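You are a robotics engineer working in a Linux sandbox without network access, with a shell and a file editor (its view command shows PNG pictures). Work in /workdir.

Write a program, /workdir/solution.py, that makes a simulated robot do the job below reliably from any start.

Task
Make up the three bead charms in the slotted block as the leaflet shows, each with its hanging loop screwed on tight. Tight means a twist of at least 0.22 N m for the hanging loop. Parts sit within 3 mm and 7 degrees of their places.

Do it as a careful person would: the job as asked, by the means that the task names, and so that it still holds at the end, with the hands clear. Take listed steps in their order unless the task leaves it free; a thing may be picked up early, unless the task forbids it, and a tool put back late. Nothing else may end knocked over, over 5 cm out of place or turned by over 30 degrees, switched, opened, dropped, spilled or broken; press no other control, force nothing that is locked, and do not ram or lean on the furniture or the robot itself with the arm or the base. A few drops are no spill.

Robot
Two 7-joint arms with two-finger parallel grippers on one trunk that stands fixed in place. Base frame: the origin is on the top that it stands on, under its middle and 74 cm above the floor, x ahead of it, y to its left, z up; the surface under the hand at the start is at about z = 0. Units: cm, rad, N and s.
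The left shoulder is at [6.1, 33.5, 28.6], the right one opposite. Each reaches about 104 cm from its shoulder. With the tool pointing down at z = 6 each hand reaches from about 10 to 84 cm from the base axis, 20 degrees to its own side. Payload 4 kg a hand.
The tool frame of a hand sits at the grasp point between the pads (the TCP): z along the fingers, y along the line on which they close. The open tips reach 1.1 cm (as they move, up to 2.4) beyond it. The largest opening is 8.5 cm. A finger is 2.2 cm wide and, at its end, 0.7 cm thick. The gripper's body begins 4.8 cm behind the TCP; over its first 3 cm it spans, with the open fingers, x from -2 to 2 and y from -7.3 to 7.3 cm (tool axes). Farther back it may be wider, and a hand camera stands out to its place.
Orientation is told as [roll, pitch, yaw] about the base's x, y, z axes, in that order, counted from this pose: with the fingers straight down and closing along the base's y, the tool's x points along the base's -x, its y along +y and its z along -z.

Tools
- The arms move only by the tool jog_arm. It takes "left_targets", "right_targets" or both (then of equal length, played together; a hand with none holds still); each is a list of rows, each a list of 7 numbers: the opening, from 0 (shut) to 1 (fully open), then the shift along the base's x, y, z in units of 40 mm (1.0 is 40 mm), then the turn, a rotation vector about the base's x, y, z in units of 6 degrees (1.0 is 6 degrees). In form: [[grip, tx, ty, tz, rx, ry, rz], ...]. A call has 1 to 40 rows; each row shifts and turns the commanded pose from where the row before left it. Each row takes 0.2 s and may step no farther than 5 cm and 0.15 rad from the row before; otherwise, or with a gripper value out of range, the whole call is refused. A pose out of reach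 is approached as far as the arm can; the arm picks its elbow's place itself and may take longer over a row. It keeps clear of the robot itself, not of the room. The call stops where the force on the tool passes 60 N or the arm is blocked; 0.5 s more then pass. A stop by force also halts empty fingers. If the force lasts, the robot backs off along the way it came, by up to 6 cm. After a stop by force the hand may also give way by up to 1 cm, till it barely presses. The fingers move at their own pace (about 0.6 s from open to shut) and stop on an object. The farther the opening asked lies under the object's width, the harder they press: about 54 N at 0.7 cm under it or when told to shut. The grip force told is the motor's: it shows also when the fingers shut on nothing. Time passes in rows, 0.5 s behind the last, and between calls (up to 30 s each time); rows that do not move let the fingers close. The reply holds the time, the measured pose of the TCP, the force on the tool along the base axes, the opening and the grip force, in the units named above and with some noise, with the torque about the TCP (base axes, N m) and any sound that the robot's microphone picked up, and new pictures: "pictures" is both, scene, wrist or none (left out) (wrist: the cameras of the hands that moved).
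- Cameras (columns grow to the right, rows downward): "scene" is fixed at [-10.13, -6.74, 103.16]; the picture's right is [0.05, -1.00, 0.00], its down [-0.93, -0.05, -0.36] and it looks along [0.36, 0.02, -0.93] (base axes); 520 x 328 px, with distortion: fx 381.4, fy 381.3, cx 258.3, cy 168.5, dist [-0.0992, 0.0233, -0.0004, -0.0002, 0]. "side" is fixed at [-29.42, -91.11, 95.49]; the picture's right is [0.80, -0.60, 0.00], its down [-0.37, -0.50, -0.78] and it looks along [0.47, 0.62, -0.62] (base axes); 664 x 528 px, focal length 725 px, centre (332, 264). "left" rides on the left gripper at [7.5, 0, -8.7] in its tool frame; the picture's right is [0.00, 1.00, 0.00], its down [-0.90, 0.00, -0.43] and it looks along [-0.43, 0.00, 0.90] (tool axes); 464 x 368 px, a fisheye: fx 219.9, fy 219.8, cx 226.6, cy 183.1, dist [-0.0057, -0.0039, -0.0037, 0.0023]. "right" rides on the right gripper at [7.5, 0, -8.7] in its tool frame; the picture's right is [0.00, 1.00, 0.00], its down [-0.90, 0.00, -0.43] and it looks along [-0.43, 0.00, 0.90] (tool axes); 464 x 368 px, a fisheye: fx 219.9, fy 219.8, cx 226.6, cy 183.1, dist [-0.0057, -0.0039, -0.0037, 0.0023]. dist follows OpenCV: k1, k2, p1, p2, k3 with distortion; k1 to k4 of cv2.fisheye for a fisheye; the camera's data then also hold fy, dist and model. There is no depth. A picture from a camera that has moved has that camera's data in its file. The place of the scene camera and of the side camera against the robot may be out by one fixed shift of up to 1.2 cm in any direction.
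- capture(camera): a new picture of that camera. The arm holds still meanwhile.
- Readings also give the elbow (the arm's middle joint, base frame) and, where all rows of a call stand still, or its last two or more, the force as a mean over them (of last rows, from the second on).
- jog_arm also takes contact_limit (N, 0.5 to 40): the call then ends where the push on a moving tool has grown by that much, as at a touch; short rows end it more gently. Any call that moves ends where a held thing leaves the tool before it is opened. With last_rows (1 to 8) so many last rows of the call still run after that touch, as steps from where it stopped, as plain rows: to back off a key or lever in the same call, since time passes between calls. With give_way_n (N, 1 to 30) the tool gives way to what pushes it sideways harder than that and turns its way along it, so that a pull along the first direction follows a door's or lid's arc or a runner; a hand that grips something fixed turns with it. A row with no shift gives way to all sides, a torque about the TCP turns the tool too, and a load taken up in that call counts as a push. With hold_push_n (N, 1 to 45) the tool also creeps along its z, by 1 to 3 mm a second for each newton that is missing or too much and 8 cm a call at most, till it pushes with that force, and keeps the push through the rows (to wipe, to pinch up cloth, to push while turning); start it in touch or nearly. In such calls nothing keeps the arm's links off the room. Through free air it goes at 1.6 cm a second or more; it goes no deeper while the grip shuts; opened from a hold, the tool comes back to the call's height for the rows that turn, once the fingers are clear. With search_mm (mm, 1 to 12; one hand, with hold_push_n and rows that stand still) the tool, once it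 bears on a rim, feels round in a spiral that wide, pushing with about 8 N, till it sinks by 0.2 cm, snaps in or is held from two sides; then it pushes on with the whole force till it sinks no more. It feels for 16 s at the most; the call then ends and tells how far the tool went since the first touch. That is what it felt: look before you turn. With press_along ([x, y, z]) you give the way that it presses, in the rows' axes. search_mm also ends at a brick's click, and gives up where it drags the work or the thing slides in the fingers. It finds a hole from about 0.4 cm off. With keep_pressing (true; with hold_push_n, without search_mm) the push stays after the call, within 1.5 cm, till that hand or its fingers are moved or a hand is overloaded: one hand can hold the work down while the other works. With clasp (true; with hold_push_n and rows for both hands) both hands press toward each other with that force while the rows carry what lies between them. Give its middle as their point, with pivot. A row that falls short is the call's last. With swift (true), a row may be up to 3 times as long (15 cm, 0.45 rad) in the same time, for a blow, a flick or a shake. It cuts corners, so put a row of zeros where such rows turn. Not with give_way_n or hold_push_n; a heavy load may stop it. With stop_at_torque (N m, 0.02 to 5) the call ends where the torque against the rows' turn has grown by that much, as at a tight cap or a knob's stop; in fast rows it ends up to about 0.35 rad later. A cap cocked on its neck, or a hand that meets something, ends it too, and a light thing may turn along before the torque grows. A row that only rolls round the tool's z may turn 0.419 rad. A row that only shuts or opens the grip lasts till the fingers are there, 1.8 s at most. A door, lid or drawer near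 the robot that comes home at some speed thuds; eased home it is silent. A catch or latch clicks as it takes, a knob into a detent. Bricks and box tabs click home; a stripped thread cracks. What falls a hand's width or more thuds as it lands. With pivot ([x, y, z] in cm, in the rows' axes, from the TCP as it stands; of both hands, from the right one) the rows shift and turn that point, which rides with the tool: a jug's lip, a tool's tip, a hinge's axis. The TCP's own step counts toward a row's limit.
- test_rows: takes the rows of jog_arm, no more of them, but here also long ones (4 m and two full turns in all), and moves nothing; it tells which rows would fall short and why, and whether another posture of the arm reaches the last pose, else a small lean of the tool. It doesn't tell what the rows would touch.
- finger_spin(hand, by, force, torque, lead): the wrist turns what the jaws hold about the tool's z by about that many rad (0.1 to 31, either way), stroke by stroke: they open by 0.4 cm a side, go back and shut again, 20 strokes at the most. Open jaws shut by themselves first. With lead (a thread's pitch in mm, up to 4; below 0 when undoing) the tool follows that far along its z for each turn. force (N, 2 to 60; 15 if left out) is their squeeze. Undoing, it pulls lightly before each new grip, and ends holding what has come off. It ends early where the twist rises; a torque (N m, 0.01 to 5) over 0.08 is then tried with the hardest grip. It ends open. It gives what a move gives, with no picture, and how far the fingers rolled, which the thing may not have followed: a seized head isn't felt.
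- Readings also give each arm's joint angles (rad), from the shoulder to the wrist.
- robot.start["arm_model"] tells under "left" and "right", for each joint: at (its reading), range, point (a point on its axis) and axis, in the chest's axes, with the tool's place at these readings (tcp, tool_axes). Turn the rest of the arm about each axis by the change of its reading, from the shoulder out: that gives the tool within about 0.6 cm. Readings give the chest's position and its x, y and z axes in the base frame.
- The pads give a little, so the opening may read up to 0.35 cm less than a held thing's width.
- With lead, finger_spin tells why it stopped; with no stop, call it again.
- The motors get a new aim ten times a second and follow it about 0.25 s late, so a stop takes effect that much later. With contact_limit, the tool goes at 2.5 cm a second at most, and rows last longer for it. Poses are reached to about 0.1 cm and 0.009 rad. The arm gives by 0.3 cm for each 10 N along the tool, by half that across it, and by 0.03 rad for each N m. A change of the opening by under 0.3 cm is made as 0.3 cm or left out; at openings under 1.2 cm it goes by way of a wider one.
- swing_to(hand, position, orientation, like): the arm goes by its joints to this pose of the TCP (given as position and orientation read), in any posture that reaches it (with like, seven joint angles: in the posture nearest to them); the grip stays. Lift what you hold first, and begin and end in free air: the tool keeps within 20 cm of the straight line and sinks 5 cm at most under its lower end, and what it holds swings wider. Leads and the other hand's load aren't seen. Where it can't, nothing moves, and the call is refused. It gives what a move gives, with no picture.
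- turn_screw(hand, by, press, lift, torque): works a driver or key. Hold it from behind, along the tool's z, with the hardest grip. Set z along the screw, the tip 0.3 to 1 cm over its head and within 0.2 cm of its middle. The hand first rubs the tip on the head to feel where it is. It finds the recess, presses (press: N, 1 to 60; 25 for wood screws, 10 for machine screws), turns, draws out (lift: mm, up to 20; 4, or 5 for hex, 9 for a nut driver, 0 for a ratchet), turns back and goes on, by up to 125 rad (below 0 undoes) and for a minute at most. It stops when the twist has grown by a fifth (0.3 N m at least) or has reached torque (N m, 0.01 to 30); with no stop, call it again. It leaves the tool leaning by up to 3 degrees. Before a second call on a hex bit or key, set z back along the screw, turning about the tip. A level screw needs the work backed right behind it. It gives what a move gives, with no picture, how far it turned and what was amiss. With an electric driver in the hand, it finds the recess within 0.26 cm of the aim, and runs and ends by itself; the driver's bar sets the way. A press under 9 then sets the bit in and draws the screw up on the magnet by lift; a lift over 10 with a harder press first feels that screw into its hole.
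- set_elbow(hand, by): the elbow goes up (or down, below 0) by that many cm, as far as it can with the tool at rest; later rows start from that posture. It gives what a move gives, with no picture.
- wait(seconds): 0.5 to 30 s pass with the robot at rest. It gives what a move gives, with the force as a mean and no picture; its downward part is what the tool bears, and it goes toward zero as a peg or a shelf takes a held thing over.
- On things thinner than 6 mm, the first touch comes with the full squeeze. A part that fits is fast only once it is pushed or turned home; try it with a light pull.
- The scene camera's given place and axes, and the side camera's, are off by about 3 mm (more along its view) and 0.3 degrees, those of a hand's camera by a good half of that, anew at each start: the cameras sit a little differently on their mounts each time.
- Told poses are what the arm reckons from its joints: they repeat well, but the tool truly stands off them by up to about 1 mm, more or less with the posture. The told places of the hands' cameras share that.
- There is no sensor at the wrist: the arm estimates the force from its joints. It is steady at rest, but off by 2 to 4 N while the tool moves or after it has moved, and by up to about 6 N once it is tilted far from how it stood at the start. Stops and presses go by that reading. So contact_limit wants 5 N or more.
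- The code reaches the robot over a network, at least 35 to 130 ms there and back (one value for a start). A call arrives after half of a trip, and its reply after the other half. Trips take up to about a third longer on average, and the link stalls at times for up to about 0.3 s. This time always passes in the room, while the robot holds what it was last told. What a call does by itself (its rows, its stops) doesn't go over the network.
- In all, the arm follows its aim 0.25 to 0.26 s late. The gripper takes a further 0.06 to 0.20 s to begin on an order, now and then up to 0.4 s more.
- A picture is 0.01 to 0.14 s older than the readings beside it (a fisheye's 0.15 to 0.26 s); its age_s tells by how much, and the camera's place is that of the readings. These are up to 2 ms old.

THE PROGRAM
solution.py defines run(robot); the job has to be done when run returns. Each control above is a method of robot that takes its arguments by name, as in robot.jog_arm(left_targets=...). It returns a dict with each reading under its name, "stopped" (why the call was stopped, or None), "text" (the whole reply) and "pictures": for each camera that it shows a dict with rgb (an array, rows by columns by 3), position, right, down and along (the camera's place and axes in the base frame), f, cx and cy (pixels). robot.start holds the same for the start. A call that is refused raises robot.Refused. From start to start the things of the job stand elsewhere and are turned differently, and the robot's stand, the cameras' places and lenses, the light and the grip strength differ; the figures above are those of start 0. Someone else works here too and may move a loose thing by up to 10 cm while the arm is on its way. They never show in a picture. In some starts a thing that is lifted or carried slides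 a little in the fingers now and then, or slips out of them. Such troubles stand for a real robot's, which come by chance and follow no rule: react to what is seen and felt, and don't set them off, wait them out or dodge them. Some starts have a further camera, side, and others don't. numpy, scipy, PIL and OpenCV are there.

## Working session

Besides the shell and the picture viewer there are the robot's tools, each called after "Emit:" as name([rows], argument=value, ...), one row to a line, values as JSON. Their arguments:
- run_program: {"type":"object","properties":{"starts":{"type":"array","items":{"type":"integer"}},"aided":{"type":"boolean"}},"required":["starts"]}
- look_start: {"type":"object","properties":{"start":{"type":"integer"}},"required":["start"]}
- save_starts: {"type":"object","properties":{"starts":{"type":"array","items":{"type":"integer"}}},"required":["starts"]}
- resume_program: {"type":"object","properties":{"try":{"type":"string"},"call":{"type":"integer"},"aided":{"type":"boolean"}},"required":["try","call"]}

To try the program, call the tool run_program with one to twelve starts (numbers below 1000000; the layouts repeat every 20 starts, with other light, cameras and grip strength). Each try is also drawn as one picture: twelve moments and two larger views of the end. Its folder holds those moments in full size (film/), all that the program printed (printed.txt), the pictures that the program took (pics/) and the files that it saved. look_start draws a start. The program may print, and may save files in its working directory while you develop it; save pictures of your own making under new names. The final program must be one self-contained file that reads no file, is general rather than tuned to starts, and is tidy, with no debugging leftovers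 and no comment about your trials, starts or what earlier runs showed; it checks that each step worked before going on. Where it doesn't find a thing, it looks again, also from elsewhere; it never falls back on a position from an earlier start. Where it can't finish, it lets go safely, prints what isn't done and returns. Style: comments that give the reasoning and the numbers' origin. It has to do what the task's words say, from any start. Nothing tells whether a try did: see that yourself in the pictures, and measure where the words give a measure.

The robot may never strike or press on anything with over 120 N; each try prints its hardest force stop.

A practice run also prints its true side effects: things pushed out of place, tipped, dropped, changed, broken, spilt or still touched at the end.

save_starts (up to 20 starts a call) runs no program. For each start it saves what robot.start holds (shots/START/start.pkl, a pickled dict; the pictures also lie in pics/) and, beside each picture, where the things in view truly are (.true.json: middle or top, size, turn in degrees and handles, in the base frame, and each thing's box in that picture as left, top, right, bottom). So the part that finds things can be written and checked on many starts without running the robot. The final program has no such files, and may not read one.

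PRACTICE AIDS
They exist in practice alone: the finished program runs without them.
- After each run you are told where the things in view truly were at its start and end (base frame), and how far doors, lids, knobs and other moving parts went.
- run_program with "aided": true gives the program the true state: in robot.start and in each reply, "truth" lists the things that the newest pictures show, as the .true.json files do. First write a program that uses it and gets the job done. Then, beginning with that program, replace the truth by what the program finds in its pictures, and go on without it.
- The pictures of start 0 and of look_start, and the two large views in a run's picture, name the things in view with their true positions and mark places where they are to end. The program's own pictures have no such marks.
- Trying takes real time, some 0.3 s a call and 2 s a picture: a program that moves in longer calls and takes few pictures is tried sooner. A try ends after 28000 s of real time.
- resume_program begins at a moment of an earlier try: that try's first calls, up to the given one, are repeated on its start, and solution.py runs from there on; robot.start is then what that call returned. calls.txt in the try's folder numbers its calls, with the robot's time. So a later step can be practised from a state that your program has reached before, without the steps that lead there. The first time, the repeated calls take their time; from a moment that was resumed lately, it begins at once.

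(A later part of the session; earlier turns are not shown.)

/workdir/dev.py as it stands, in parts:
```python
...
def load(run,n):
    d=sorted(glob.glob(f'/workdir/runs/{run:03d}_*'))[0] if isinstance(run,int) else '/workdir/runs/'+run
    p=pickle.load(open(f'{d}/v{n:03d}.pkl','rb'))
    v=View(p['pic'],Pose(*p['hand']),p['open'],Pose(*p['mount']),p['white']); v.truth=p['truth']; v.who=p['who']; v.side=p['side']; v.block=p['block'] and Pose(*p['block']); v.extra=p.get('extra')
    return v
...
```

```bash
cd /workdir && cat src/60_job.py src/90_dev.py
```

```text
# ---------------------------------------------------------------- the job

class Job:
    TRAVEL = 17.5       # TCP height at which the finger tips pass over finished charms

    def __init__(self, robot):
        self.robot = robot
        self.left, self.right = Arm(robot, 'left'), Arm(robot, 'right')
        self.stacks = [None] * 3        # for each slot with a bar in it, the height up to which it is filled
        self.beads_seen = []
        self.brass_seen = []

    # ---- getting about

    def is_free(self, pose, opening, beside=None):
        """Whether the hand at this pose keeps off the table, the leaflet, the wall and the standing bars."""
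        boxes = hand_boxes(opening)
        corners = np.array([points_of(pose, box(*limits.T)) for limits in boxes])
        if corners[1:, :, 2].min() < 3.3:        # over the trays' rims, the block and the big beads
            return False
        block = self.left.block
        if block is None:
            return True
        x, y, z = (corners.reshape(-1, 3) - block.at).T
        # The leaflet leans back by 30 degrees from a foot 11 cm or more behind the block; the wall is 37 behind.
        if x.max() > 34.5 or ((x > 10.5 + 0.57 * z) & (y < 5) & (z < 29)).any():
            return False
        rods = [(0, SLOT_Y[slot], z) for slot in range(3) if self.stacks[slot] and slot != beside
                for z in np.arange(3, 13.6, 0.75)]
        if not rods:
            return True
        local = points_of(inverse(pose), points_of(block, rods))[:, None]
        gaps = np.linalg.norm(np.maximum(np.maximum(boxes[:, 0] - local, local - boxes[:, 1]), 0), axis=-1)
        return gaps.min() > (1.6 if max(self.stacks, key=lambda z: z or 0) > 6 else 0.8)

    def travel(self, arm, pose, height=TRAVEL):
        """Goes to a pose over everything, or straight there if the way does not come near the block."""
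        ends = np.array([arm.pose.at, pose.at])
        sides = ends[:, 1] - (self.left.block.at[1] if self.left.block else 0)
        if self.left.block and (sides.min() > 18 or sides.max() < -18):
            height = max(ends[:, 2].max(), 7.0)
        arm.go(at_height(arm.pose, height))
        arm.swing(at_height(pose, height))
        arm.go(pose)

    def park(self, arm):
        self.travel(arm, Pose(np.array([30.0, 46.0 * arm.sign, 22.0]), tool_axes(180)))

    def view_from(self, arm, point, offset, yaw=None):
        """Looks at a point with the camera at `offset` from it, in the easiest pose that shows it well."""
        eye, sight = point + offset, -offset / np.linalg.norm(offset)
        options = []
        for trial in range(0, 360, 15):
            for pitch in range(-50, 51, 10):
                axes = tool_axes(trial, pitch)
                pose = Pose(eye - axes @ arm.mount.at, axes)
                right, down, along = sight @ axes @ arm.mount.axes
                above, aside = np.degrees(np.arctan2(-down, along)), np.degrees(np.arcsin(right))
                if 0 <= above <= 31 and abs(aside) < 25:       # clear of the fingers and of the picture's edge
                    strain = wrap(trial - arm.easy_yaw(pose))
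                    cost = abs(pitch) + 0.5 * abs(aside) + 0.15 * abs(wrap(trial - yaw) if yaw is not None else strain)
                    options.append((cost + 100 * (abs(strain) > 140), pose))
        for _, pose in sorted(options, key=lambda option: option[0]):
            if arm.reaches(pose) and pose.at[2] > 6 and self.is_free(pose, max(arm.asked, 1.0)):
                self.travel(arm, pose)
                return arm.look()
        return None

    def view_down(self, arm, point, height):
        """Looks straight down at a point, from higher up if the arm cannot get that near."""
        for extra in (0, 3, 6, 10):
            view = self.view_from(arm, point, Z * (height + extra))
            if view:
                return view
        return None

    # ---- the block

    def make_ready(self):
        """Both hands draw back from the leaflet and the wall before they turn."""
        for arm in (self.right, self.left):
            back = Pose(np.array([35.0, arm.pose.at[1], 27.0]), arm.pose.axes)
            arm.go(back)
        for arm in sorted((self.left, self.right), key=lambda arm: -arm.sign * arm.pose.at[1]):
            arm.go(Pose(np.array([35.0, 33.0 * arm.sign, 27.0]), arm.pose.axes))
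            arm.swing(Pose(arm.pose.at, tool_axes(180)))

    def find_block(self):
        for x, y in ((33, 10), (30, -5), (30, 25)):
            self.travel(self.left, Pose(np.array([x, y, 27.0]), tool_axes(180)))
            for guess in spot_block(self.left.look())[:2]:
                if self.calibrate(self.left, guess):
                    self.park(self.left)
                    if not self.calibrate(self.right, self.left.block):
                        raise Trouble('the right camera does not see the block')
                    return
        raise Trouble('the slotted block was not found')

    def calibrate(self, arm, block):
        """Measures the block from four sides, which also tells how the camera sits on the hand."""
        sightings, easy = [], arm.easy_yaw(Pose(block.at, tool_axes(0)))
        for turned, pitch, z in ((0, -12, 15), (-120, 0, 8), (0, 0, 8), (120, 0, 8)):
            axes = tool_axes(easy + turned, pitch)
            pose = Pose(points_of(block, (-2, 0, z)) - 3.5 * axes[:, 0], axes)
            while not arm.reaches(pose):
                pose = shifted(pose, Z)
            arm.go(pose) if sightings else self.travel(arm, pose)
            view = arm.look()
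            pixels = measure_marks(view, block, 0.8 if sightings else 1.3)
            if not sightings:
                if len(pixels) < 4:
                    return False
                block = adjust([(view, pixels)], block, arm.mount, True)[0]
                arm.white = white_of(view, block)
            sightings.append((view, pixels))
        block, mount, misfit = adjust(sightings, block, arm.mount, False)
        if misfit > 1.2:
            return False
        arm.block, arm.mount = block, mount
        return True

    def seat(self, arm, slot):
        """The pose of a bar that stands in a slot."""
        return chain(arm.block, level(0, SLOT_Y[slot], SLOT_FLOOR))

    # ---- bars

    def bar_grasp(self, slot):
        """The hand's pose in a bar's frame. The hand is 45 degrees off the rod, so that it leans as
        much one way over the lying bar as the other way over the standing one. For a slot near the
        shoulder it is also swung round the rod, which takes the wrist away from the shoulder."""
        for swing in range(0, 41, 2):
            # The lower finger must clear the tray's floor, so a swung hand holds the rod nearer its tips.
            room = RAIL_Z - TRAY_FLOOR - 0.3 - 1.5 * np.sin(np.radians(swing))
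            depth = finger_reach(0) + 1.1 - room / np.cos(np.radians(swing)) / np.sqrt(0.5)
            axes = tool_axes(swing, -45)
            grasp = Pose(5.0 * Z - depth * axes[:, 2], axes)
            if self.left.reaches(chain(self.seat(self.left, slot), grasp)):
                return grasp
        raise Trouble(f'slot {slot + 1} is out of reach')

    def find_bar(self):
        arm = self.left
        for x, y in ((0, 26), (0, 38), (-10, 20), (-10, 0), (0, 50)):
            view = self.view_down(arm, points_of(arm.block, (x, y, 0)), 25)
            bars = [fit_shape([view], BAR_SHAPE, bar, (0, 0, 4), (0, 0.5, 0.5, 5, 0, 0))
                    for bar in spot_brass(view, RAIL_Z)[0]] if view else []
            bars = [bar for bar, quality in bars if quality > 0.6]
            if bars:
                return min(bars, key=lambda bar: bar.at[1])
        raise Trouble('no loose bar was found')

    def pick_bar(self, grasp):
        """Returns the bar's pose in the hand, or None if the hand did not get it."""
        arm = self.left
        bar = self.find_bar()
        arm.asked = 1.6
        self.travel(arm, shifted(chain(bar, grasp), 4 * Z))
        bar, quality = fit_shape([arm.look()], BAR_SHAPE, bar, (0, 0, 4), (0, 0.5, 0.5, 5, 0, 0))
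        note('bar', bar, quality)
        if quality < 0.7:
            return None
        pose = chain(bar, grasp)
        arm.go(shifted(pose, 1.8 * Z))
        arm.settle(shifted(pose, 1.8 * Z))
        if arm.feel(pose):
            arm.settle(pose)
            if 0.2 < arm.jaws(0) < 0.55:
                held = chain(inverse(arm.pose), bar)
                arm.look()
                arm.go(shifted(pose, 5 * Z), step=1.5)
                return held
        arm.jaws(1.6)
        arm.go(shifted(pose, 5 * Z))
        return None

    def watch(self, arm, slot, z, headings):
        """Brings the idle hand to where its camera sees a slot from the side."""
        point = points_of(arm.block, (0, SLOT_Y[slot], z))
        for distance in (20, 24, 28):
            for bearing in headings:
                offset = distance * (turn(Z, bearing) @ turn(Y, -35) @ X)
                if self.view_from(arm, point, offset):
                    return
        raise Trouble(f'slot {slot + 1} cannot be seen from the side')

    def stand_bar(self, slot):
        arm, grasp, seat = self.left, self.bar_grasp(slot), self.seat(self.left, slot)
        for _ in range(5):
            held = self.pick_bar(grasp)
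            if held is None:
                continue
            over = shifted(seat, (BLOCK_TOP - SLOT_FLOOR + 1.2) * Z)
            self.travel(arm, chain(over, inverse(held)), 20)
            arm.settle(chain(over, inverse(held)))
            view = arm.look()
            held = dev_held(self, arm, 'bar', held, view, slot)
            if arm.opening < 0.2:
                note('LOST bar')
                continue
            arm.settle(chain(shifted(seat, (BLOCK_TOP - SLOT_FLOOR + 0.3) * Z), inverse(held)))
            arm.feel(chain(shifted(seat, 0.05 * Z), inverse(held)), step=0.12)
            note('sunk', chain(arm.pose, held).at - seat.at)
            if (chain(arm.pose, held).at - seat.at)[2] > 0.6:
                arm.send([[0] * 6] * 5, hold_push_n=8, search_mm=3, press_along=[0, 0, -1])
                note('searched', chain(arm.pose, held).at - seat.at)
            arm.jaws(2.0)
            arm.go(shifted(arm.pose, -4 * arm.pose.axes[:, 2]))
            self.stacks[slot] = SLOT_FLOOR + COLLAR_TOP
            view = arm.look()
            return
        raise Trouble(f'no bar could be stood in slot {slot + 1}')

    # ---- beads

    def is_loose_place(self, at):
        """Whether a place is one where a loose part can be: not on the leaflet, nor a label or a charm."""
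        x, y, _ = points_of(inverse(self.right.block), at)
        return x < 10.5 and at[0] > 8 and not (abs(x) < 5.5 and abs(y) < 10.5)

    def note_beads(self, view, middle, half):
        self.beads_seen = [bead for bead in self.beads_seen if np.abs(bead.at - middle)[:2].max() > half - 1.5]
        for bead in spot_beads(view, middle, half):
            if self.is_loose_place(bead.at) and all(apart(bead.at, other.at) > 1.5 for other in self.beads_seen):
                self.beads_seen.append(bead)

    def bead_candidates(self, name):
        """Places to try for a bead: where it was last seen, then what wider looks bring up."""
        arm, tried = self.right, []
        stations = [None] + [(x, y) for y in (-25, -40, -12, -54) for x in (-2, -12)]
        for station in stations:
            if station:
                middle = points_of(arm.block, (*station, 0))
                view = self.view_down(arm, middle, 24)
                if view:
                    self.note_beads(view, middle, 14)
            for bead in sorted(self.beads_seen, key=lambda bead: -bead.strength):
                if bead.name == name and all(apart(bead.at, place) > 1.5 for place in tried):
                    tried.append(bead.at)
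                    yield bead.at

    def find_bead(self, name):
        """Returns a close view from above and the middle of the bead's top in it."""
        arm, bead = self.right, BEADS[name]
        for place in self.bead_candidates(name):
            view = self.view_down(arm, place, 15)
            if view is None:
                continue
            self.note_beads(view, place, 6)
            for sighting in self.beads_seen:
                if sighting.name == name and apart(sighting.at, place) < 2.5:
                    top, contrast = find_hole(view, level(*sighting.at[:2], TRAY_FLOOR + bead.height), bead, 0.9)
                    note('hole', name, sighting.strength, top, contrast, top - sighting.at)
                    if contrast > 0.3:
                        return view, top
        raise Trouble(f'the {name} bead was not found')

    def roughness(self, view, foot, yaw, opening):
        """How uneven the ground looks where the open fingers would come down on both sides of a part."""
        shade = cv2.GaussianBlur(np.log(view.rgb + 12), (0, 0), 1.0)
        shade = shade - 0.7 * shade.mean(2, keepdims=True)      # shadows count for less than colours
        patches = [view.sample(shade, sheet(chain(level(*foot[:2], 1.5, yaw), level(0, side * (opening / 2 + 0.6), 0)),
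                                            1.4, 0.7, 8)).reshape(-1, 3) for side in (-1, 1)]
        pixels = np.vstack(patches)
        return float(np.percentile(np.linalg.norm(pixels - np.median(pixels, axis=0), axis=1), 92))

    def upright_grasps(self, arm, foot, yaws, opening, low):
        """Poses that hold an upright part with the lowest finger corner `low` over its foot, the
        least tilted first for each yaw. A tilt about the closing line moves the wrist off the shoulder."""
        for yaw in yaws:
            for pitch in sorted(range(-33, 34, 3), key=abs):
                axes, sine = tool_axes(yaw, pitch), abs(np.sin(np.radians(pitch)))
                # The pads' middle line meets the part's axis about 0.8 cm from their ends.
                pad = foot + Z * (low + 1.1 * sine + 0.8 * np.sqrt(1 - sine ** 2))
                pose = Pose(pad - (finger_reach(opening - 0.8) - 0.8) * axes[:, 2], axes)
                if arm.reaches(pose) and self.is_free(pose, opening):
                    yield yaw, pitch, pose
                    break

    def pick_bead(self, name):
        arm, bead = self.right, BEADS[name]
        above, top = self.find_bead(name)
        opening, low = bead.width + 0.9, max(0.25, bead.height / 2 - 0.8)
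        foot = top - bead.height * Z
        options = [(abs(pitch) + 0.08 * abs(wrap(yaw - arm.easy_yaw(pose)))
                    + 300 * max(0.0, self.roughness(above, foot, yaw, opening) - 0.15), pose)
                   for yaw, pitch, pose in self.upright_grasps(arm, foot, range(0, 360, 15), opening, low)
                   if abs(wrap(yaw - arm.easy_yaw(pose))) < 140]
        if not options:
            raise Trouble(f'the {name} bead is out of reach')
        pose = min(options, key=lambda option: option[0])[1]
        note('grasp', tool_angles(pose.axes), [round(o[0]) for o in options])
< truncated lines 293-313 >
...           arm.look()
        note('jaws', arm.opening)
        if held is None:
            arm.jaws(opening)
        arm.go(shifted(pose, 3.5 * Z), step=1.5)
        self.beads_seen = [other for other in self.beads_seen if apart(other.at, found) > 1.5]
        return held

    def over_rod(self, arm, slot, held, low, yaws):
        """The turn about the rod at which the hand can take a held part down it to height `low`."""
        seat = self.seat(arm, slot)
        for yaw in yaws:
            axes = turn(Z, yaw - tool_angles(held.axes.T)[0])
            poses = [chain(Pose(np.r_[seat.at[:2], z], axes), inverse(held)) for z in (low, ROD_TIP, ROD_TIP + 1.5)]
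            if arm.reaches(*poses) and all(self.is_free(pose, 3.5, slot) for pose in poses):
                return axes
        raise Trouble(f'the hand cannot work over slot {slot + 1}')

    def thread_bead(self, slot, name):
        arm, bead = self.right, BEADS[name]
        for _ in range(5):
            held = self.pick_bead(name)
            if held is None:
                continue
            seat, low = self.seat(arm, slot), self.stacks[slot] + 0.3
            axes = self.over_rod(arm, slot, held, low, (225, 235, 215, 245, 205, 135, 125, 145, 305, 315))

            def hand(at, z):
                return chain(Pose(np.r_[at[:2], z], axes), inverse(held))

            self.travel(arm, hand(seat.at, ROD_TIP + 2))
            view = arm.look()
            placed = chain(arm.pose, held)
            top = chain(placed, level(0, 0, bead.height))
            hole, contrast = find_hole(view, top, bead, 0.6)
            note('held hole', (hole - top.at) @ arm.pose.axes, contrast, arm.opening)
            rod, quality = fit_shape([view], rod_shape(BAR_LENGTH - 1.5, BAR_LENGTH), seat, (0, 0, 0), (0, 0, 0, 0.3, 2, 0))
            tip = points_of(rod, (0, 0, BAR_LENGTH))
            note('tip', tip - seat.at, quality)
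            held = dev_held(self, arm, name, held, view, slot)
            if arm.opening < 0.5:
                note('LOST bead')
                continue
            for offset in ((0, 0), (0.2, 0), (-0.2, 0), (0, 0.2), (0, -0.2)):
                aim = tip[:2] + offset
                arm.go(hand(aim, ROD_TIP + 0.4))
                arm.settle(hand(aim, ROD_TIP + 0.4))
                if arm.feel(hand(aim, ROD_TIP - 0.8), limit=6, step=0.12):
                    break
                note('rim', offset, chain(arm.pose, held).at[2])
            else:
                raise Trouble('not threaded')
            arm.feel(hand(seat.at, low), limit=12, step=0.5)
            note('down', chain(arm.pose, held).at[2] - low)
            arm.jaws(bead.width + 0.9)
            arm.go(hand(seat.at, ROD_TIP + 2))
            self.stacks[slot] += bead.height
            return
        raise Trouble(f'the {name} bead could not be put on bar {slot + 1}')

    # ---- loops

    def find_loop(self):
        """Returns a close view from above and the place of the loop's foot."""
        arm = self.left
        for x, y in ((-6, 26), (-6, 38), (-10, 14), (0, 50)):
            wide = self.view_down(arm, points_of(arm.block, (x, y, 0)), 22)
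            places = [place for place in (spot_brass(wide, 1.3)[1] if wide else []) if self.is_loose_place(place)]
            for place in sorted(places, key=lambda place: place[1]):
                view = self.view_down(arm, place, 15)
                if view:
                    loop, quality = fit_standing_loop([view], (*place[:2], TRAY_FLOOR))
                    note('loop', loop, quality)
                    if quality > 0.8:
                        return [wide, view], loop.at
        raise Trouble('no loose loop was found')

    def loop_grasp(self, view, foot, yaws):
        arm = self.left
        options = [(abs(pitch) + 0.08 * abs(wrap(yaw - arm.easy_yaw(pose)))
                    + 300 * max(0.0, self.roughness(view, foot, yaw, 2.4) - 0.15), pose)
                   for yaw, pitch, pose in self.upright_grasps(arm, foot, yaws, 2.4, 0.3)
                   if abs(wrap(yaw - arm.easy_yaw(pose))) < 140]
        if not options:
            raise Trouble('a loop is out of reach')
        return min(options, key=lambda option: option[0])[1]

    def pick_loop(self):
        arm = self.left
        (wide, above), foot = self.find_loop()
        arm.asked = 2.4
        self.travel(arm, shifted(self.loop_grasp(above, foot, range(0, 360, 15)), 4 * Z))
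        near = arm.look()
        loop, quality = max((fit_shape([above, near], LOOP_SHAPE, level(*foot, yaw), (0, 0, 1), (0.5, 0.5, 0.3, 0, 0, 40))
                             for yaw in (0, 45, 90, 135)), key=lambda fit: fit[1])
        note('loop', loop, quality)
        dev_truth(near, 'loop', loop.at + 2.8 * Z)
        if quality < 0.8:
            return None
        loop = Pose(np.r_[loop.at[:2], min((0.0, TRAY_FLOOR), key=lambda z: abs(z + 0.1 - loop.at[2]))], loop.axes)
        ring = heading(loop.axes[:, 0])
        pose = self.loop_grasp(above, loop.at, [ring + half + off for half in (0, 180) for off in range(-40, 41, 10)])
        arm.go(shifted(pose, 3.2 * Z))
        arm.settle(shifted(pose, 3.2 * Z))
        arm.look()
        held = None
        if arm.feel(pose, step=0.4):
            arm.settle(pose)
            if 1.15 < arm.jaws(0) < 1.75:
                held = chain(inverse(arm.pose), loop)
                held = Pose(held.at * (1, 0, 1), held.axes)
                arm.look()
        note('jaws', arm.opening)
        if held is None:
            arm.jaws(2.4)
        arm.go(shifted(pose, 3.5 * Z), step=1.5)
        return held

    def set_loop(self, slot):
        arm, seat = self.left, self.seat(self.left, slot)
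        for _ in range(5):
            held = self.pick_loop()
            if held is None:
                continue
            options = [turn(Z, heading(seat.axes[:, 0]) + yaw) for yaw in (90, 270)]

            def hand(at, z):
                return chain(Pose(np.r_[at[:2], z], axes), inverse(held))

            for axes in sorted(options, key=lambda axes: abs(wrap(tool_angles(axes @ held.axes.T)[0] - 135))):
                if arm.reaches(hand(seat.at, ROD_TIP - 0.5)):
                    break
            else:
                raise Trouble('cannot work over the rod')
            self.travel(arm, hand(seat.at, ROD_TIP + 1.2), 19)
            view = arm.look()
            dev_held(self, arm, 'loop', held, view, slot)
            if arm.opening < 1:
                note('LOST loop')
                continue
            for offset in ((0, 0), (0.25, 0), (-0.25, 0), (0, 0.25), (0, -0.25), (0.25, 0.25), (-0.25, 0.25), (0.25, -0.25), (-0.25, -0.25)):
                aim = seat.at[:2] + offset
                arm.go(hand(aim, ROD_TIP + 0.4))
                arm.settle(hand(aim, ROD_TIP + 0.4))
                arm.send(arm.rows_through([hand(aim, ROD_TIP - 0.8)], 0.08), contact_limit=6)
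                sunk = ROD_TIP - chain(arm.pose, held).at[2]
                note('sunk', offset, sunk)
                if 0.13 < sunk < 0.4:
                    break
            else:
                raise Trouble('loop not set')
            arm.look()
            arm.go(shifted(arm.pose, 0.6 * Z), step=0.4)
            arm.look()
            arm.feel(hand(seat.at, ROD_TIP - 0.2), step=0.2)
            arm.jaws(2.4)
            arm.go(shifted(arm.pose, 3.2 * Z))
            arm.look()
            return heading(axes[:, 0])
        raise Trouble(f'no loop could be set on bar {slot + 1}')

    def screw_loop(self, slot, ring):
        arm, seat = self.left, self.seat(self.left, slot)
        turned = 0.0

        def roll(degrees, pace, **options):
            count, before = int(np.ceil(abs(degrees) / pace)), tool_angles(arm.pose.axes)[0]
            arm.send([[0, 0, 0, 0, 0, degrees / 6 / count]] * count, **options)
            dev_screw(arm, seat, 'roll')
            return wrap(tool_angles(arm.pose.axes)[0] - before - degrees) + degrees

        place = np.r_[seat.at[:2], ROD_TIP + 3.5]
        easy = arm.easy_yaw(Pose(place, tool_axes(0)))
        yaw = easy + wrap(ring - easy, 180)
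        arm.go(Pose(place + 2 * Z, tool_axes(yaw)))
        arm.go(Pose(place, tool_axes(yaw)))
        arm.settle(Pose(place, tool_axes(yaw)))
        while turned < 2160 + 200:
            shut = arm.jaws(0)
            dev_screw(arm, seat, f'shut {turned:.0f}')
            if not 0.25 < shut < 0.6:
                raise Trouble('ring not gripped')
            stroke = min(yaw - (easy - 80), 2160 - 30 - turned)
            if stroke > 1:
                rolled = roll(-stroke, 10, stop_at_torque=0.6)
                turned, yaw = turned - rolled, yaw + rolled
            if turned > 2160 - 35:
                while yaw > easy - 130 and arm.opening < shut + 0.08:
                    rolled = roll(-3, 3)
                    turned, yaw = turned - rolled, yaw + rolled
            if arm.opening >= shut + 0.08:
                arm.jaws(2.6)
                dev_screw(arm, seat, f'tight {turned:.0f}')
                arm.go(shifted(arm.pose, 3 * Z))
                arm.look()
                return
            arm.jaws(2.6)
            yaw += roll(180, 12)
        raise Trouble('loop does not come tight')

    def attempt(self, arm, step, *arguments):
        try:
            return step(*arguments)
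        except (Trouble, self.robot.Refused) as trouble:
            note('TROUBLE', step.__name__, arguments, trouble)
            print('TROUBLE', step.__name__, arguments, trouble)
            arm.go(at_height(arm.pose, 20))
            if arm.asked == 0 and arm.opening > 0.2:
                self.travel(arm, Pose(np.array([40.0, 58.0 * arm.sign, 6.0]), tool_axes(180)))
            arm.jaws(4)

    def run(self):
        self.make_ready()
        self.find_block()
        self.park(self.right)
        for slot in range(3):
            self.attempt(self.left, self.stand_bar, slot)
        self.park(self.left)
        for layer in LAYERS:
            for slot, name in enumerate(layer):
                if self.stacks[slot]:
                    self.attempt(self.right, self.thread_bead, slot, name)
        self.park(self.right)
        for slot in range(3):
            if self.stacks[slot]:
                ring = self.attempt(self.left, self.set_loop, slot)
                if ring is not None:
                    self.attempt(self.left, self.screw_loop, slot, ring)
        self.park(self.left)


def crossing(lines):
    """The point nearest to lines that are each given by two points."""
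    across = [np.eye(3) - np.outer(b - a, b - a) / np.dot(b - a, b - a) for a, b in lines]
    return np.linalg.solve(sum(across), sum(m @ a for m, (a, _) in zip(across, lines)))


def run(robot):
    try:
        Job(robot).run()
    except Trouble as trouble:
        print('Not done:', trouble)


import pickle, sys, time, traceback
np.set_printoptions(suppress=True, precision=2, linewidth=200)
LOG=open('log.txt','w'); NV=[0]; T0=time.time(); NOW=[0]
def _f(a):
    if isinstance(a,Pose): return f'<{a.at.round(2)} z{a.axes[:,2].round(3).tolist()} h{heading(a.axes[:,1])-90:.1f}>'
    if isinstance(a,(float,np.floating)): return f'{a:.2f}'
    return str(a)
def note(*a): print(f'[{NOW[0]:.0f}s v{NV[0]-1}]',*map(_f,a),file=LOG,flush=True)
_take=Arm.take
def take(self,reply):
    self.reply=reply; NOW[0]=reply.get('time_s',0); r=_take(self,reply)
    extra=[l for l in reply.get('text','').split('\n') if l and not l.startswith(('time_s','left_','right_','chest','truth','left joints','right joints'))]
    if extra and reply is not self.robot.start: note('   !',self.side[0],self.pose.at,tool_angles(self.pose.axes).round(),self.joints.round().astype(int),self.force,' | '.join(extra).replace("the force on the tool changed by as much as was asked; the commanded pose now lies on the row's line, as far along as the tool got",'CONTACT')[:260])
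    track(self,reply)
    return r
def track(arm,reply):
    t=reply.get('truth')
    if getattr(arm,'asked',1)!=0 or not t: arm.tracked=None; return
    if arm.opening<0.2 and not getattr(arm,'tracked',None): return
    def local(x): return points_of(inverse(arm.pose),np.array(x['centre'],float))
    old=getattr(arm,'tracked',None)
    c=[x for x in t if not old or x['name']==old[0]]
    if old and 'loop' in old[0]: c=[x for x in c if np.linalg.norm(local(x))<5]
    if not c: return
    x=min(c,key=lambda x:np.linalg.norm(local(x)-(old[1] if old else (0,0,1.8))))
    d=local(x)
    if not old:
        if np.linalg.norm(d-(0,0,1.8))<2.5: arm.tracked=(x['name'],d)
    elif np.linalg.norm(d-old[1])>0.2:
        note('   SLID',x['name'],d-old[1],'tilt',x['tilt'],'yaw',x['yaw'],'at',x['centre'],'open',arm.opening,'tcp',arm.pose.at,tool_angles(arm.pose.axes).round()); arm.tracked=(x['name'],d) if np.linalg.norm(d)<5 else None
Arm.take=take
def capture(self):
    self.reply=self.robot.capture(camera=self.side); return self.reply['pictures'][self.side]
Arm.capture=capture
_look=Arm.look
def look(self):
    v=_look(self); p=self.reply['pictures'][self.side]; v.truth=self.reply.get('truth'); v.n=NV[0]; NV[0]+=1
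    who=[f.name for f in traceback.extract_stack()[:-1] if f.name not in('run','<module>')][-3:]
    pickle.dump(dict(pic={k:p[k] for k in('rgb','f','fy','cx','cy','dist')},hand=tuple(v.hand),open=v.opening,mount=tuple(self.mount),white=self.white,truth=v.truth,side=self.side,who=who,block=self.block and tuple(self.block)),open(f'v{v.n:03d}.pkl','wb'))
    note('look',self.side[0],who[-2:],v.hand.at.round(1),tool_angles(v.hand.axes).round(),self.joints.round().astype(int))
    return v
Arm.look=look
KIND={'bar':'bar','dark':'dark','spacer':'spacer','loop':'loop'}
def nearest(view,name,at):
    t=[x for x in view.truth or [] if KIND.get(name,'confetti') in x['name']]
    return min(t,key=lambda x:np.linalg.norm(np.array(x['centre'])-at)) if t else None
def dev_truth(view,name,at):
    t=nearest(view,name,at)
    if t: note('   TRUE',name,'err',at-np.r_[t['centre'][:2],t['foot_top_z'][1]],t['tilt'])
def dev_held(job,arm,name,held,view,slot):
    h={'bar':5.5,'loop':1.4}.get(name) or BEADS[name].height/2
    p=chain(arm.pose,held); c=points_of(p,(0,0,h)); t=nearest(view,name,c)
    if t:
        d=np.array(t['centre'])-c; note('   HELD',name,'true-pred',d,'tool',d@arm.pose.axes,'tilt',t['tilt'],'yaw',t['yaw'],'open',arm.opening)
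    return held
def dev_screw(arm,seat,what):
    t=[(x['name'][:4],(np.array(x['centre'])-seat.at*(1,1,0)).round(1).tolist(),x['yaw'],x['tilt']) for x in arm.reply.get('truth') or [] if apart(x['centre'],seat.at)<2 and ('loop' in x['name'] or 'bar' in x['name'])]
    note(f'  {time.time()-T0:.0f}r',what,arm.pose.at-seat.at*(1,1,0),tool_angles(arm.pose.axes).round(1),'q3',round(arm.joints[2]),'q7',round(arm.joints[6]),'o',arm.opening,'Tz',arm.torque[2],arm.force,t)
_run=run
def run(robot):
    try: _run(robot)
    except Exception: traceback.print_exc(file=sys.stdout)
    print('sim',NOW[0],'real',round(time.time()-T0),'views',NV[0])
```

```bash
cd /workdir && sed -n 285,318p src/60_job.py; cat dev.py lib.py mkres.py; ls runs; nproc; free -g
```

```text
        options = [(abs(pitch) + 0.08 * abs(wrap(yaw - arm.easy_yaw(pose)))
                    + 300 * max(0.0, self.roughness(above, foot, yaw, opening) - 0.15), pose)
                   for yaw, pitch, pose in self.upright_grasps(arm, foot, range(0, 360, 15), opening, low)
                   if abs(wrap(yaw - arm.easy_yaw(pose))) < 140]
        if not options:
            raise Trouble(f'the {name} bead is out of reach')
        pose = min(options, key=lambda option: option[0])[1]
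        note('grasp', tool_angles(pose.axes), [round(o[0]) for o in options])
        arm.asked = opening
        self.travel(arm, shifted(pose, (bead.height + 1.5) * Z))
        near = arm.look()
        again, contrast = find_hole(near, level(*top), bead, 0.7)
        if contrast < 0.3:
            note('gone', contrast)
            return None
        found = crossing([(above.camera.at, top), (near.camera.at, again)])
        note('top', found, contrast, again - top)
        dev_truth(near, name, found)
        floor = min((0.0, TRAY_FLOOR), key=lambda z: abs(z + bead.height - found[2]))
        pose = shifted(pose, np.r_[found[:2], floor] - foot)
        arm.go(shifted(pose, (bead.height + 0.3) * Z))
        arm.settle(shifted(pose, (bead.height + 0.3) * Z))
        held = None
        if arm.feel(pose, step=0.4):
            arm.settle(pose)
            if abs(arm.jaws(0) - bead.width) < 0.25:
                held = chain(inverse(arm.pose), level(*found[:2], floor))
                held = Pose(held.at * (1, 0, 1), held.axes)       # the jaws have centred it
                arm.look()
        note('jaws', arm.opening)
        if held is None:
            arm.jaws(opening)
        arm.go(shifted(pose, 3.5 * Z), step=1.5)
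        self.beads_seen = [other for other in self.beads_seen if apart(other.at, found) > 1.5]
# offline access to the program's parts
import glob, pickle, sys, types, numpy as np, cv2
import lib
from lib import save, grid, gain, pk
S=types.ModuleType('S'); exec(compile(''.join(open(f).read() for f in sorted(glob.glob('/workdir/src/[0-8]*.py'))),'sol','exec'),S.__dict__)
globals().update({k:v for k,v in S.__dict__.items() if not k.startswith('__')})
NOM=Pose(np.array([7.5,0,-8.73]),np.array([[0,1,0],[-.9026,0,-.4305],[-.4305,0,.9026]]).T)
def old(p,mount=NOM,white=(1,1,1)):
    v=View(p,Pose(p['tcp'],p['R']),p.get('open',8.5),mount,white); v.truth=p.get('truth'); return v
def u8(a): return np.clip(a,0,255).astype(np.uint8)
def g3(a): return np.repeat(u8(a)[...,None],3,2)
def things(t,name): return [x for x in t or [] if name in x['name']]
def load(run,n):
    d=sorted(glob.glob(f'/workdir/runs/{run:03d}_*'))[0] if isinstance(run,int) else '/workdir/runs/'+run
    p=pickle.load(open(f'{d}/v{n:03d}.pkl','rb'))
    v=View(p['pic'],Pose(*p['hand']),p['open'],Pose(*p['mount']),p['white']); v.truth=p['truth']; v.who=p['who']; v.side=p['side']; v.block=p['block'] and Pose(*p['block']); v.extra=p.get('extra')
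    return v
def crop(v,at,r=40,s=4,g=1.5):
    u=np.round(v.project(np.array(at,float))).astype(int); a=np.pad(u8(v.rgb),((r,r),(r,r),(0,0)))
    u=np.clip(u,0,[463,367])
    return cv2.resize(gain(a[u[1]:u[1]+2*r,u[0]:u[0]+2*r],g),None,fx=s,fy=s,interpolation=cv2.INTER_CUBIC)
import numpy as np, cv2, pickle, json
from PIL import Image
def axes(p):
    R=np.array([p['right'],p['down'],p['along']],float)
    u,_,vt=np.linalg.svd(R); return u@vt
def project(p,X):
    X=np.asarray(X,float); c=(X-np.asarray(p['position']))@axes(p).T
    f=p['f']; fy=p.get('fy',f); m=p.get('model'); d=p.get('dist')
    if m=='fisheye':
        r=np.hypot(c[...,0],c[...,1]); th=np.arctan2(r,c[...,2]); t2=th*th
        td=th*(1+t2*(d[0]+t2*(d[1]+t2*(d[2]+t2*d[3])))); s=td/np.maximum(r,1e-9)
        x,y=c[...,0]*s,c[...,1]*s
    else:
        x,y=c[...,0]/c[...,2],c[...,1]/c[...,2]
        if d is not None:
            r2=x*x+y*y; k=1+r2*(d[0]+r2*(d[1]+r2*d[4]))
            x,y=x*k+2*d[2]*x*y+d[3]*(r2+2*x*x), y*k+d[2]*(r2+2*y*y)+2*d[3]*x*y
    return np.stack([x*f+p['cx'],y*fy+p['cy']],-1)
def ray(p,uv):
    uv=np.asarray(uv,float); f=p['f']; fy=p.get('fy',f); m=p.get('model'); d=p.get('dist')
    x=(uv[...,0]-p['cx'])/f; y=(uv[...,1]-p['cy'])/fy
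    if m=='fisheye':
        td=np.hypot(x,y); th=td.copy()
        for _ in range(8):
            t2=th*th; th=td/(1+t2*(d[0]+t2*(d[1]+t2*(d[2]+t2*d[3]))))
        s=np.sin(th)/np.maximum(td,1e-9); v=np.stack([x*s,y*s,np.cos(th)],-1)
    else:
        x0,y0=x.copy(),y.copy()
        if d is not None:
            for _ in range(10):
                r2=x*x+y*y; k=1+r2*(d[0]+r2*(d[1]+r2*d[4]))
                x,y=(x0-2*d[2]*x*y-d[3]*(r2+2*x*x))/k,(y0-d[2]*(r2+2*y*y)-2*d[3]*x*y)/k
        v=np.stack([x,y,np.ones_like(x)],-1); v/=np.linalg.norm(v,axis=-1,keepdims=True)
    return v@axes(p)
def on_plane(p,uv,z):
    v=ray(p,uv); o=np.asarray(p['position']); return o+v*((z-o[2])/v[...,2])[...,None]
def tri(obs):
    A=np.zeros((3,3)); b=np.zeros(3)
    for p,uv in obs:
        v=ray(p,uv); M=np.eye(3)-np.outer(v,v); A+=M; b+=M@np.asarray(p['position'])
    return np.linalg.solve(A,b)
def ortho(p,x0,x1,y0,y1,z,ppc=20):
    xs=np.arange(x1,x0,-1/ppc); ys=np.arange(y1,y0,-1/ppc)
    X=np.stack([*np.meshgrid(xs,ys,indexing='ij'),np.full((len(xs),len(ys)),z)],-1)
    uv=project(p,X).astype(np.float32)
    return cv2.remap(p['rgb'],uv[...,0],uv[...,1],cv2.INTER_CUBIC)
def start(s): return pickle.load(open(f'/workdir/shots/{s}/start.pkl','rb'))
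def save(name,a,scale=1):
    im=Image.fromarray(np.clip(a,0,255).astype(np.uint8))
    if scale!=1: im=im.resize((int(im.width*scale),int(im.height*scale)),Image.BICUBIC)
    im.save(f'/workdir/v/{name}.png')
def loadpic(path):
    p=json.load(open(path.replace('.png','.json'))); p['rgb']=np.array(Image.open(path).convert('RGB')); return p
def gain(a,g=1.6): return np.clip(255*(a/255.)**(1/g),0,255).astype(np.uint8)
def pk(run,name):
    import glob
    d=sorted(glob.glob(f'/workdir/runs/{run:03d}_*'))[0] if isinstance(run,int) else run
    return pickle.load(open(f'{d}/{name}.pkl','rb'))
def plane_view(p,o,u,v,w,h,ppc):
    o,u,v=map(np.array,(o,u,v))
    a=(np.arange(int(w*ppc))+.5)/ppc-w/2; b=(np.arange(int(h*ppc))+.5)/ppc-h/2
    X=o+a[None,:,None]*u+b[:,None,None]*v
    uv=project(p,X).astype(np.float32)
    return cv2.remap(p['rgb'],uv[...,0],uv[...,1],cv2.INTER_CUBIC)
def grid(ims,n):
    h=max(i.shape[0] for i in ims); w=max(i.shape[1] for i in ims)
    M=np.zeros((h*((len(ims)+n-1)//n),w*n,3),np.uint8)
    for k,i in enumerate(ims): M[k//n*h:k//n*h+i.shape[0],k%n*w:k%n*w+i.shape[1]]=i
    return M
def ticks(a,x1,y1,ppc):
    a=a.copy()
    for k in range(int(np.ceil(x1-a.shape[0]/ppc)),int(x1)+1):
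        r=int(round((x1-k)*ppc)); cv2.line(a,(0,r),(8,r),(255,255,0),1); cv2.putText(a,str(k),(10,r+4),0,.35,(255,255,0),1)
    for k in range(int(np.ceil(y1-a.shape[1]/ppc)),int(y1)+1):
        c=int(round((y1-k)*ppc)); cv2.line(a,(c,0),(c,8),(255,255,0),1); cv2.putText(a,str(k),(c-6,20),0,.35,(255,255,0),1)
    return a
# usage: mkres.py RUN_DIR  (reads experiment body from stdin) -> solution.py with the calibrated state of that run
import sys,glob,pickle,numpy as np,os
d=sorted(glob.glob(f'/workdir/runs/{sys.argv[1]}*'))[0]
st={}
for f in sorted(glob.glob(d+'/v*.pkl')):
    p=pickle.load(open(f,'rb'))
    if p['block']: st[p['side']]=dict(mount=[np.array(a).tolist() for a in p['mount']],white=np.array(p['white']).tolist(),block=[np.array(a).tolist() for a in p['block']])
src=''.join(open(f).read() for f in sorted(glob.glob('/workdir/src/[0-9]*.py')))
src+=f'''
STATE={st!r}
def restore(robot):
    robot.start['pictures']={{s:dict(position=[0,0,0],right=[1,0,0],down=[0,1,0],along=[0,0,1]) for s in('left','right')}}
    job=Job(robot)
    for arm in (job.left,job.right):
        s=STATE[arm.side]; arm.mount=Pose(*map(np.array,s['mount'])); arm.block=Pose(*map(np.array,s['block'])); arm.white=np.array(s['white'])
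    return job
'''+sys.stdin.read()+'''
def _run(robot):
    try: experiment(restore(robot))
    except Trouble as t: print('Trouble',t)
'''
open('/workdir/solution.py','w').write(src); compile(src,'s','exec')
002_start0
003_start0
004_start0
005_start0
006_start0
007_start0
008_start0
009_start0
010_start0
011_start0
012_start0
013_start3
013_start4
013_start5
013_start8
014_start4
015_start4
016_start4
017_start4
018_start4
019_start4
020_start4
021_start0
022_start4
023_start4
024_start0
024_start1
024_start2
024_start3
024_start5
024_start6
2
               total        used        free      shared  buff/cache   available
Mem:               3           0           3           0           0           3
Swap:              0           0           0
```

View /workdir/start0/pics/000_scene.png

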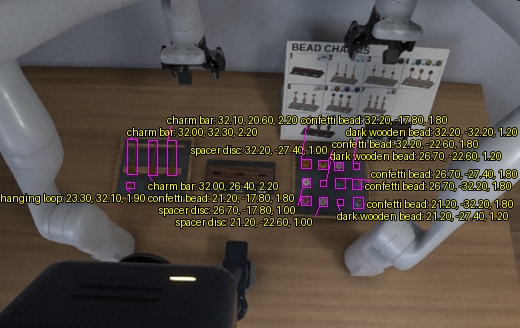

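View /workdir/start0/pics/000_side.png

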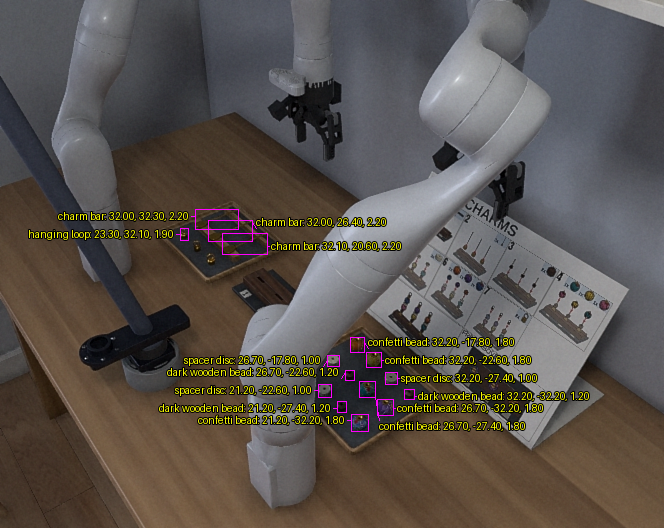

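```bash
cd /workdir && ls shots | tr '\n' ' '; ls shots/0 shots/0/pics; python3 - <<'E'
import json,glob
for s in range(20):
    f=sorted(glob.glob(f'shots/{s}/pics/*scene.true.json'))
    t=json.load(open(f[0]))
    if s==0: print(t if isinstance(t,dict) and 0 else (t[:2] if isinstance(t,list) else t.keys()))
E
```

```text
0 1 10 11 12 13 14 15 16 17 18 19 2 3 4 5 6 7 8 9 shots/0:
pics
start.pkl

shots/0/pics:
000_left.json
000_left.png
000_left.true.json
000_right.json
000_right.png
000_right.true.json
000_scene.json
000_scene.png
000_scene.true.json
000_side.json
000_side.png
000_side.true.json
dict_keys(['time_s', 'things'])
```

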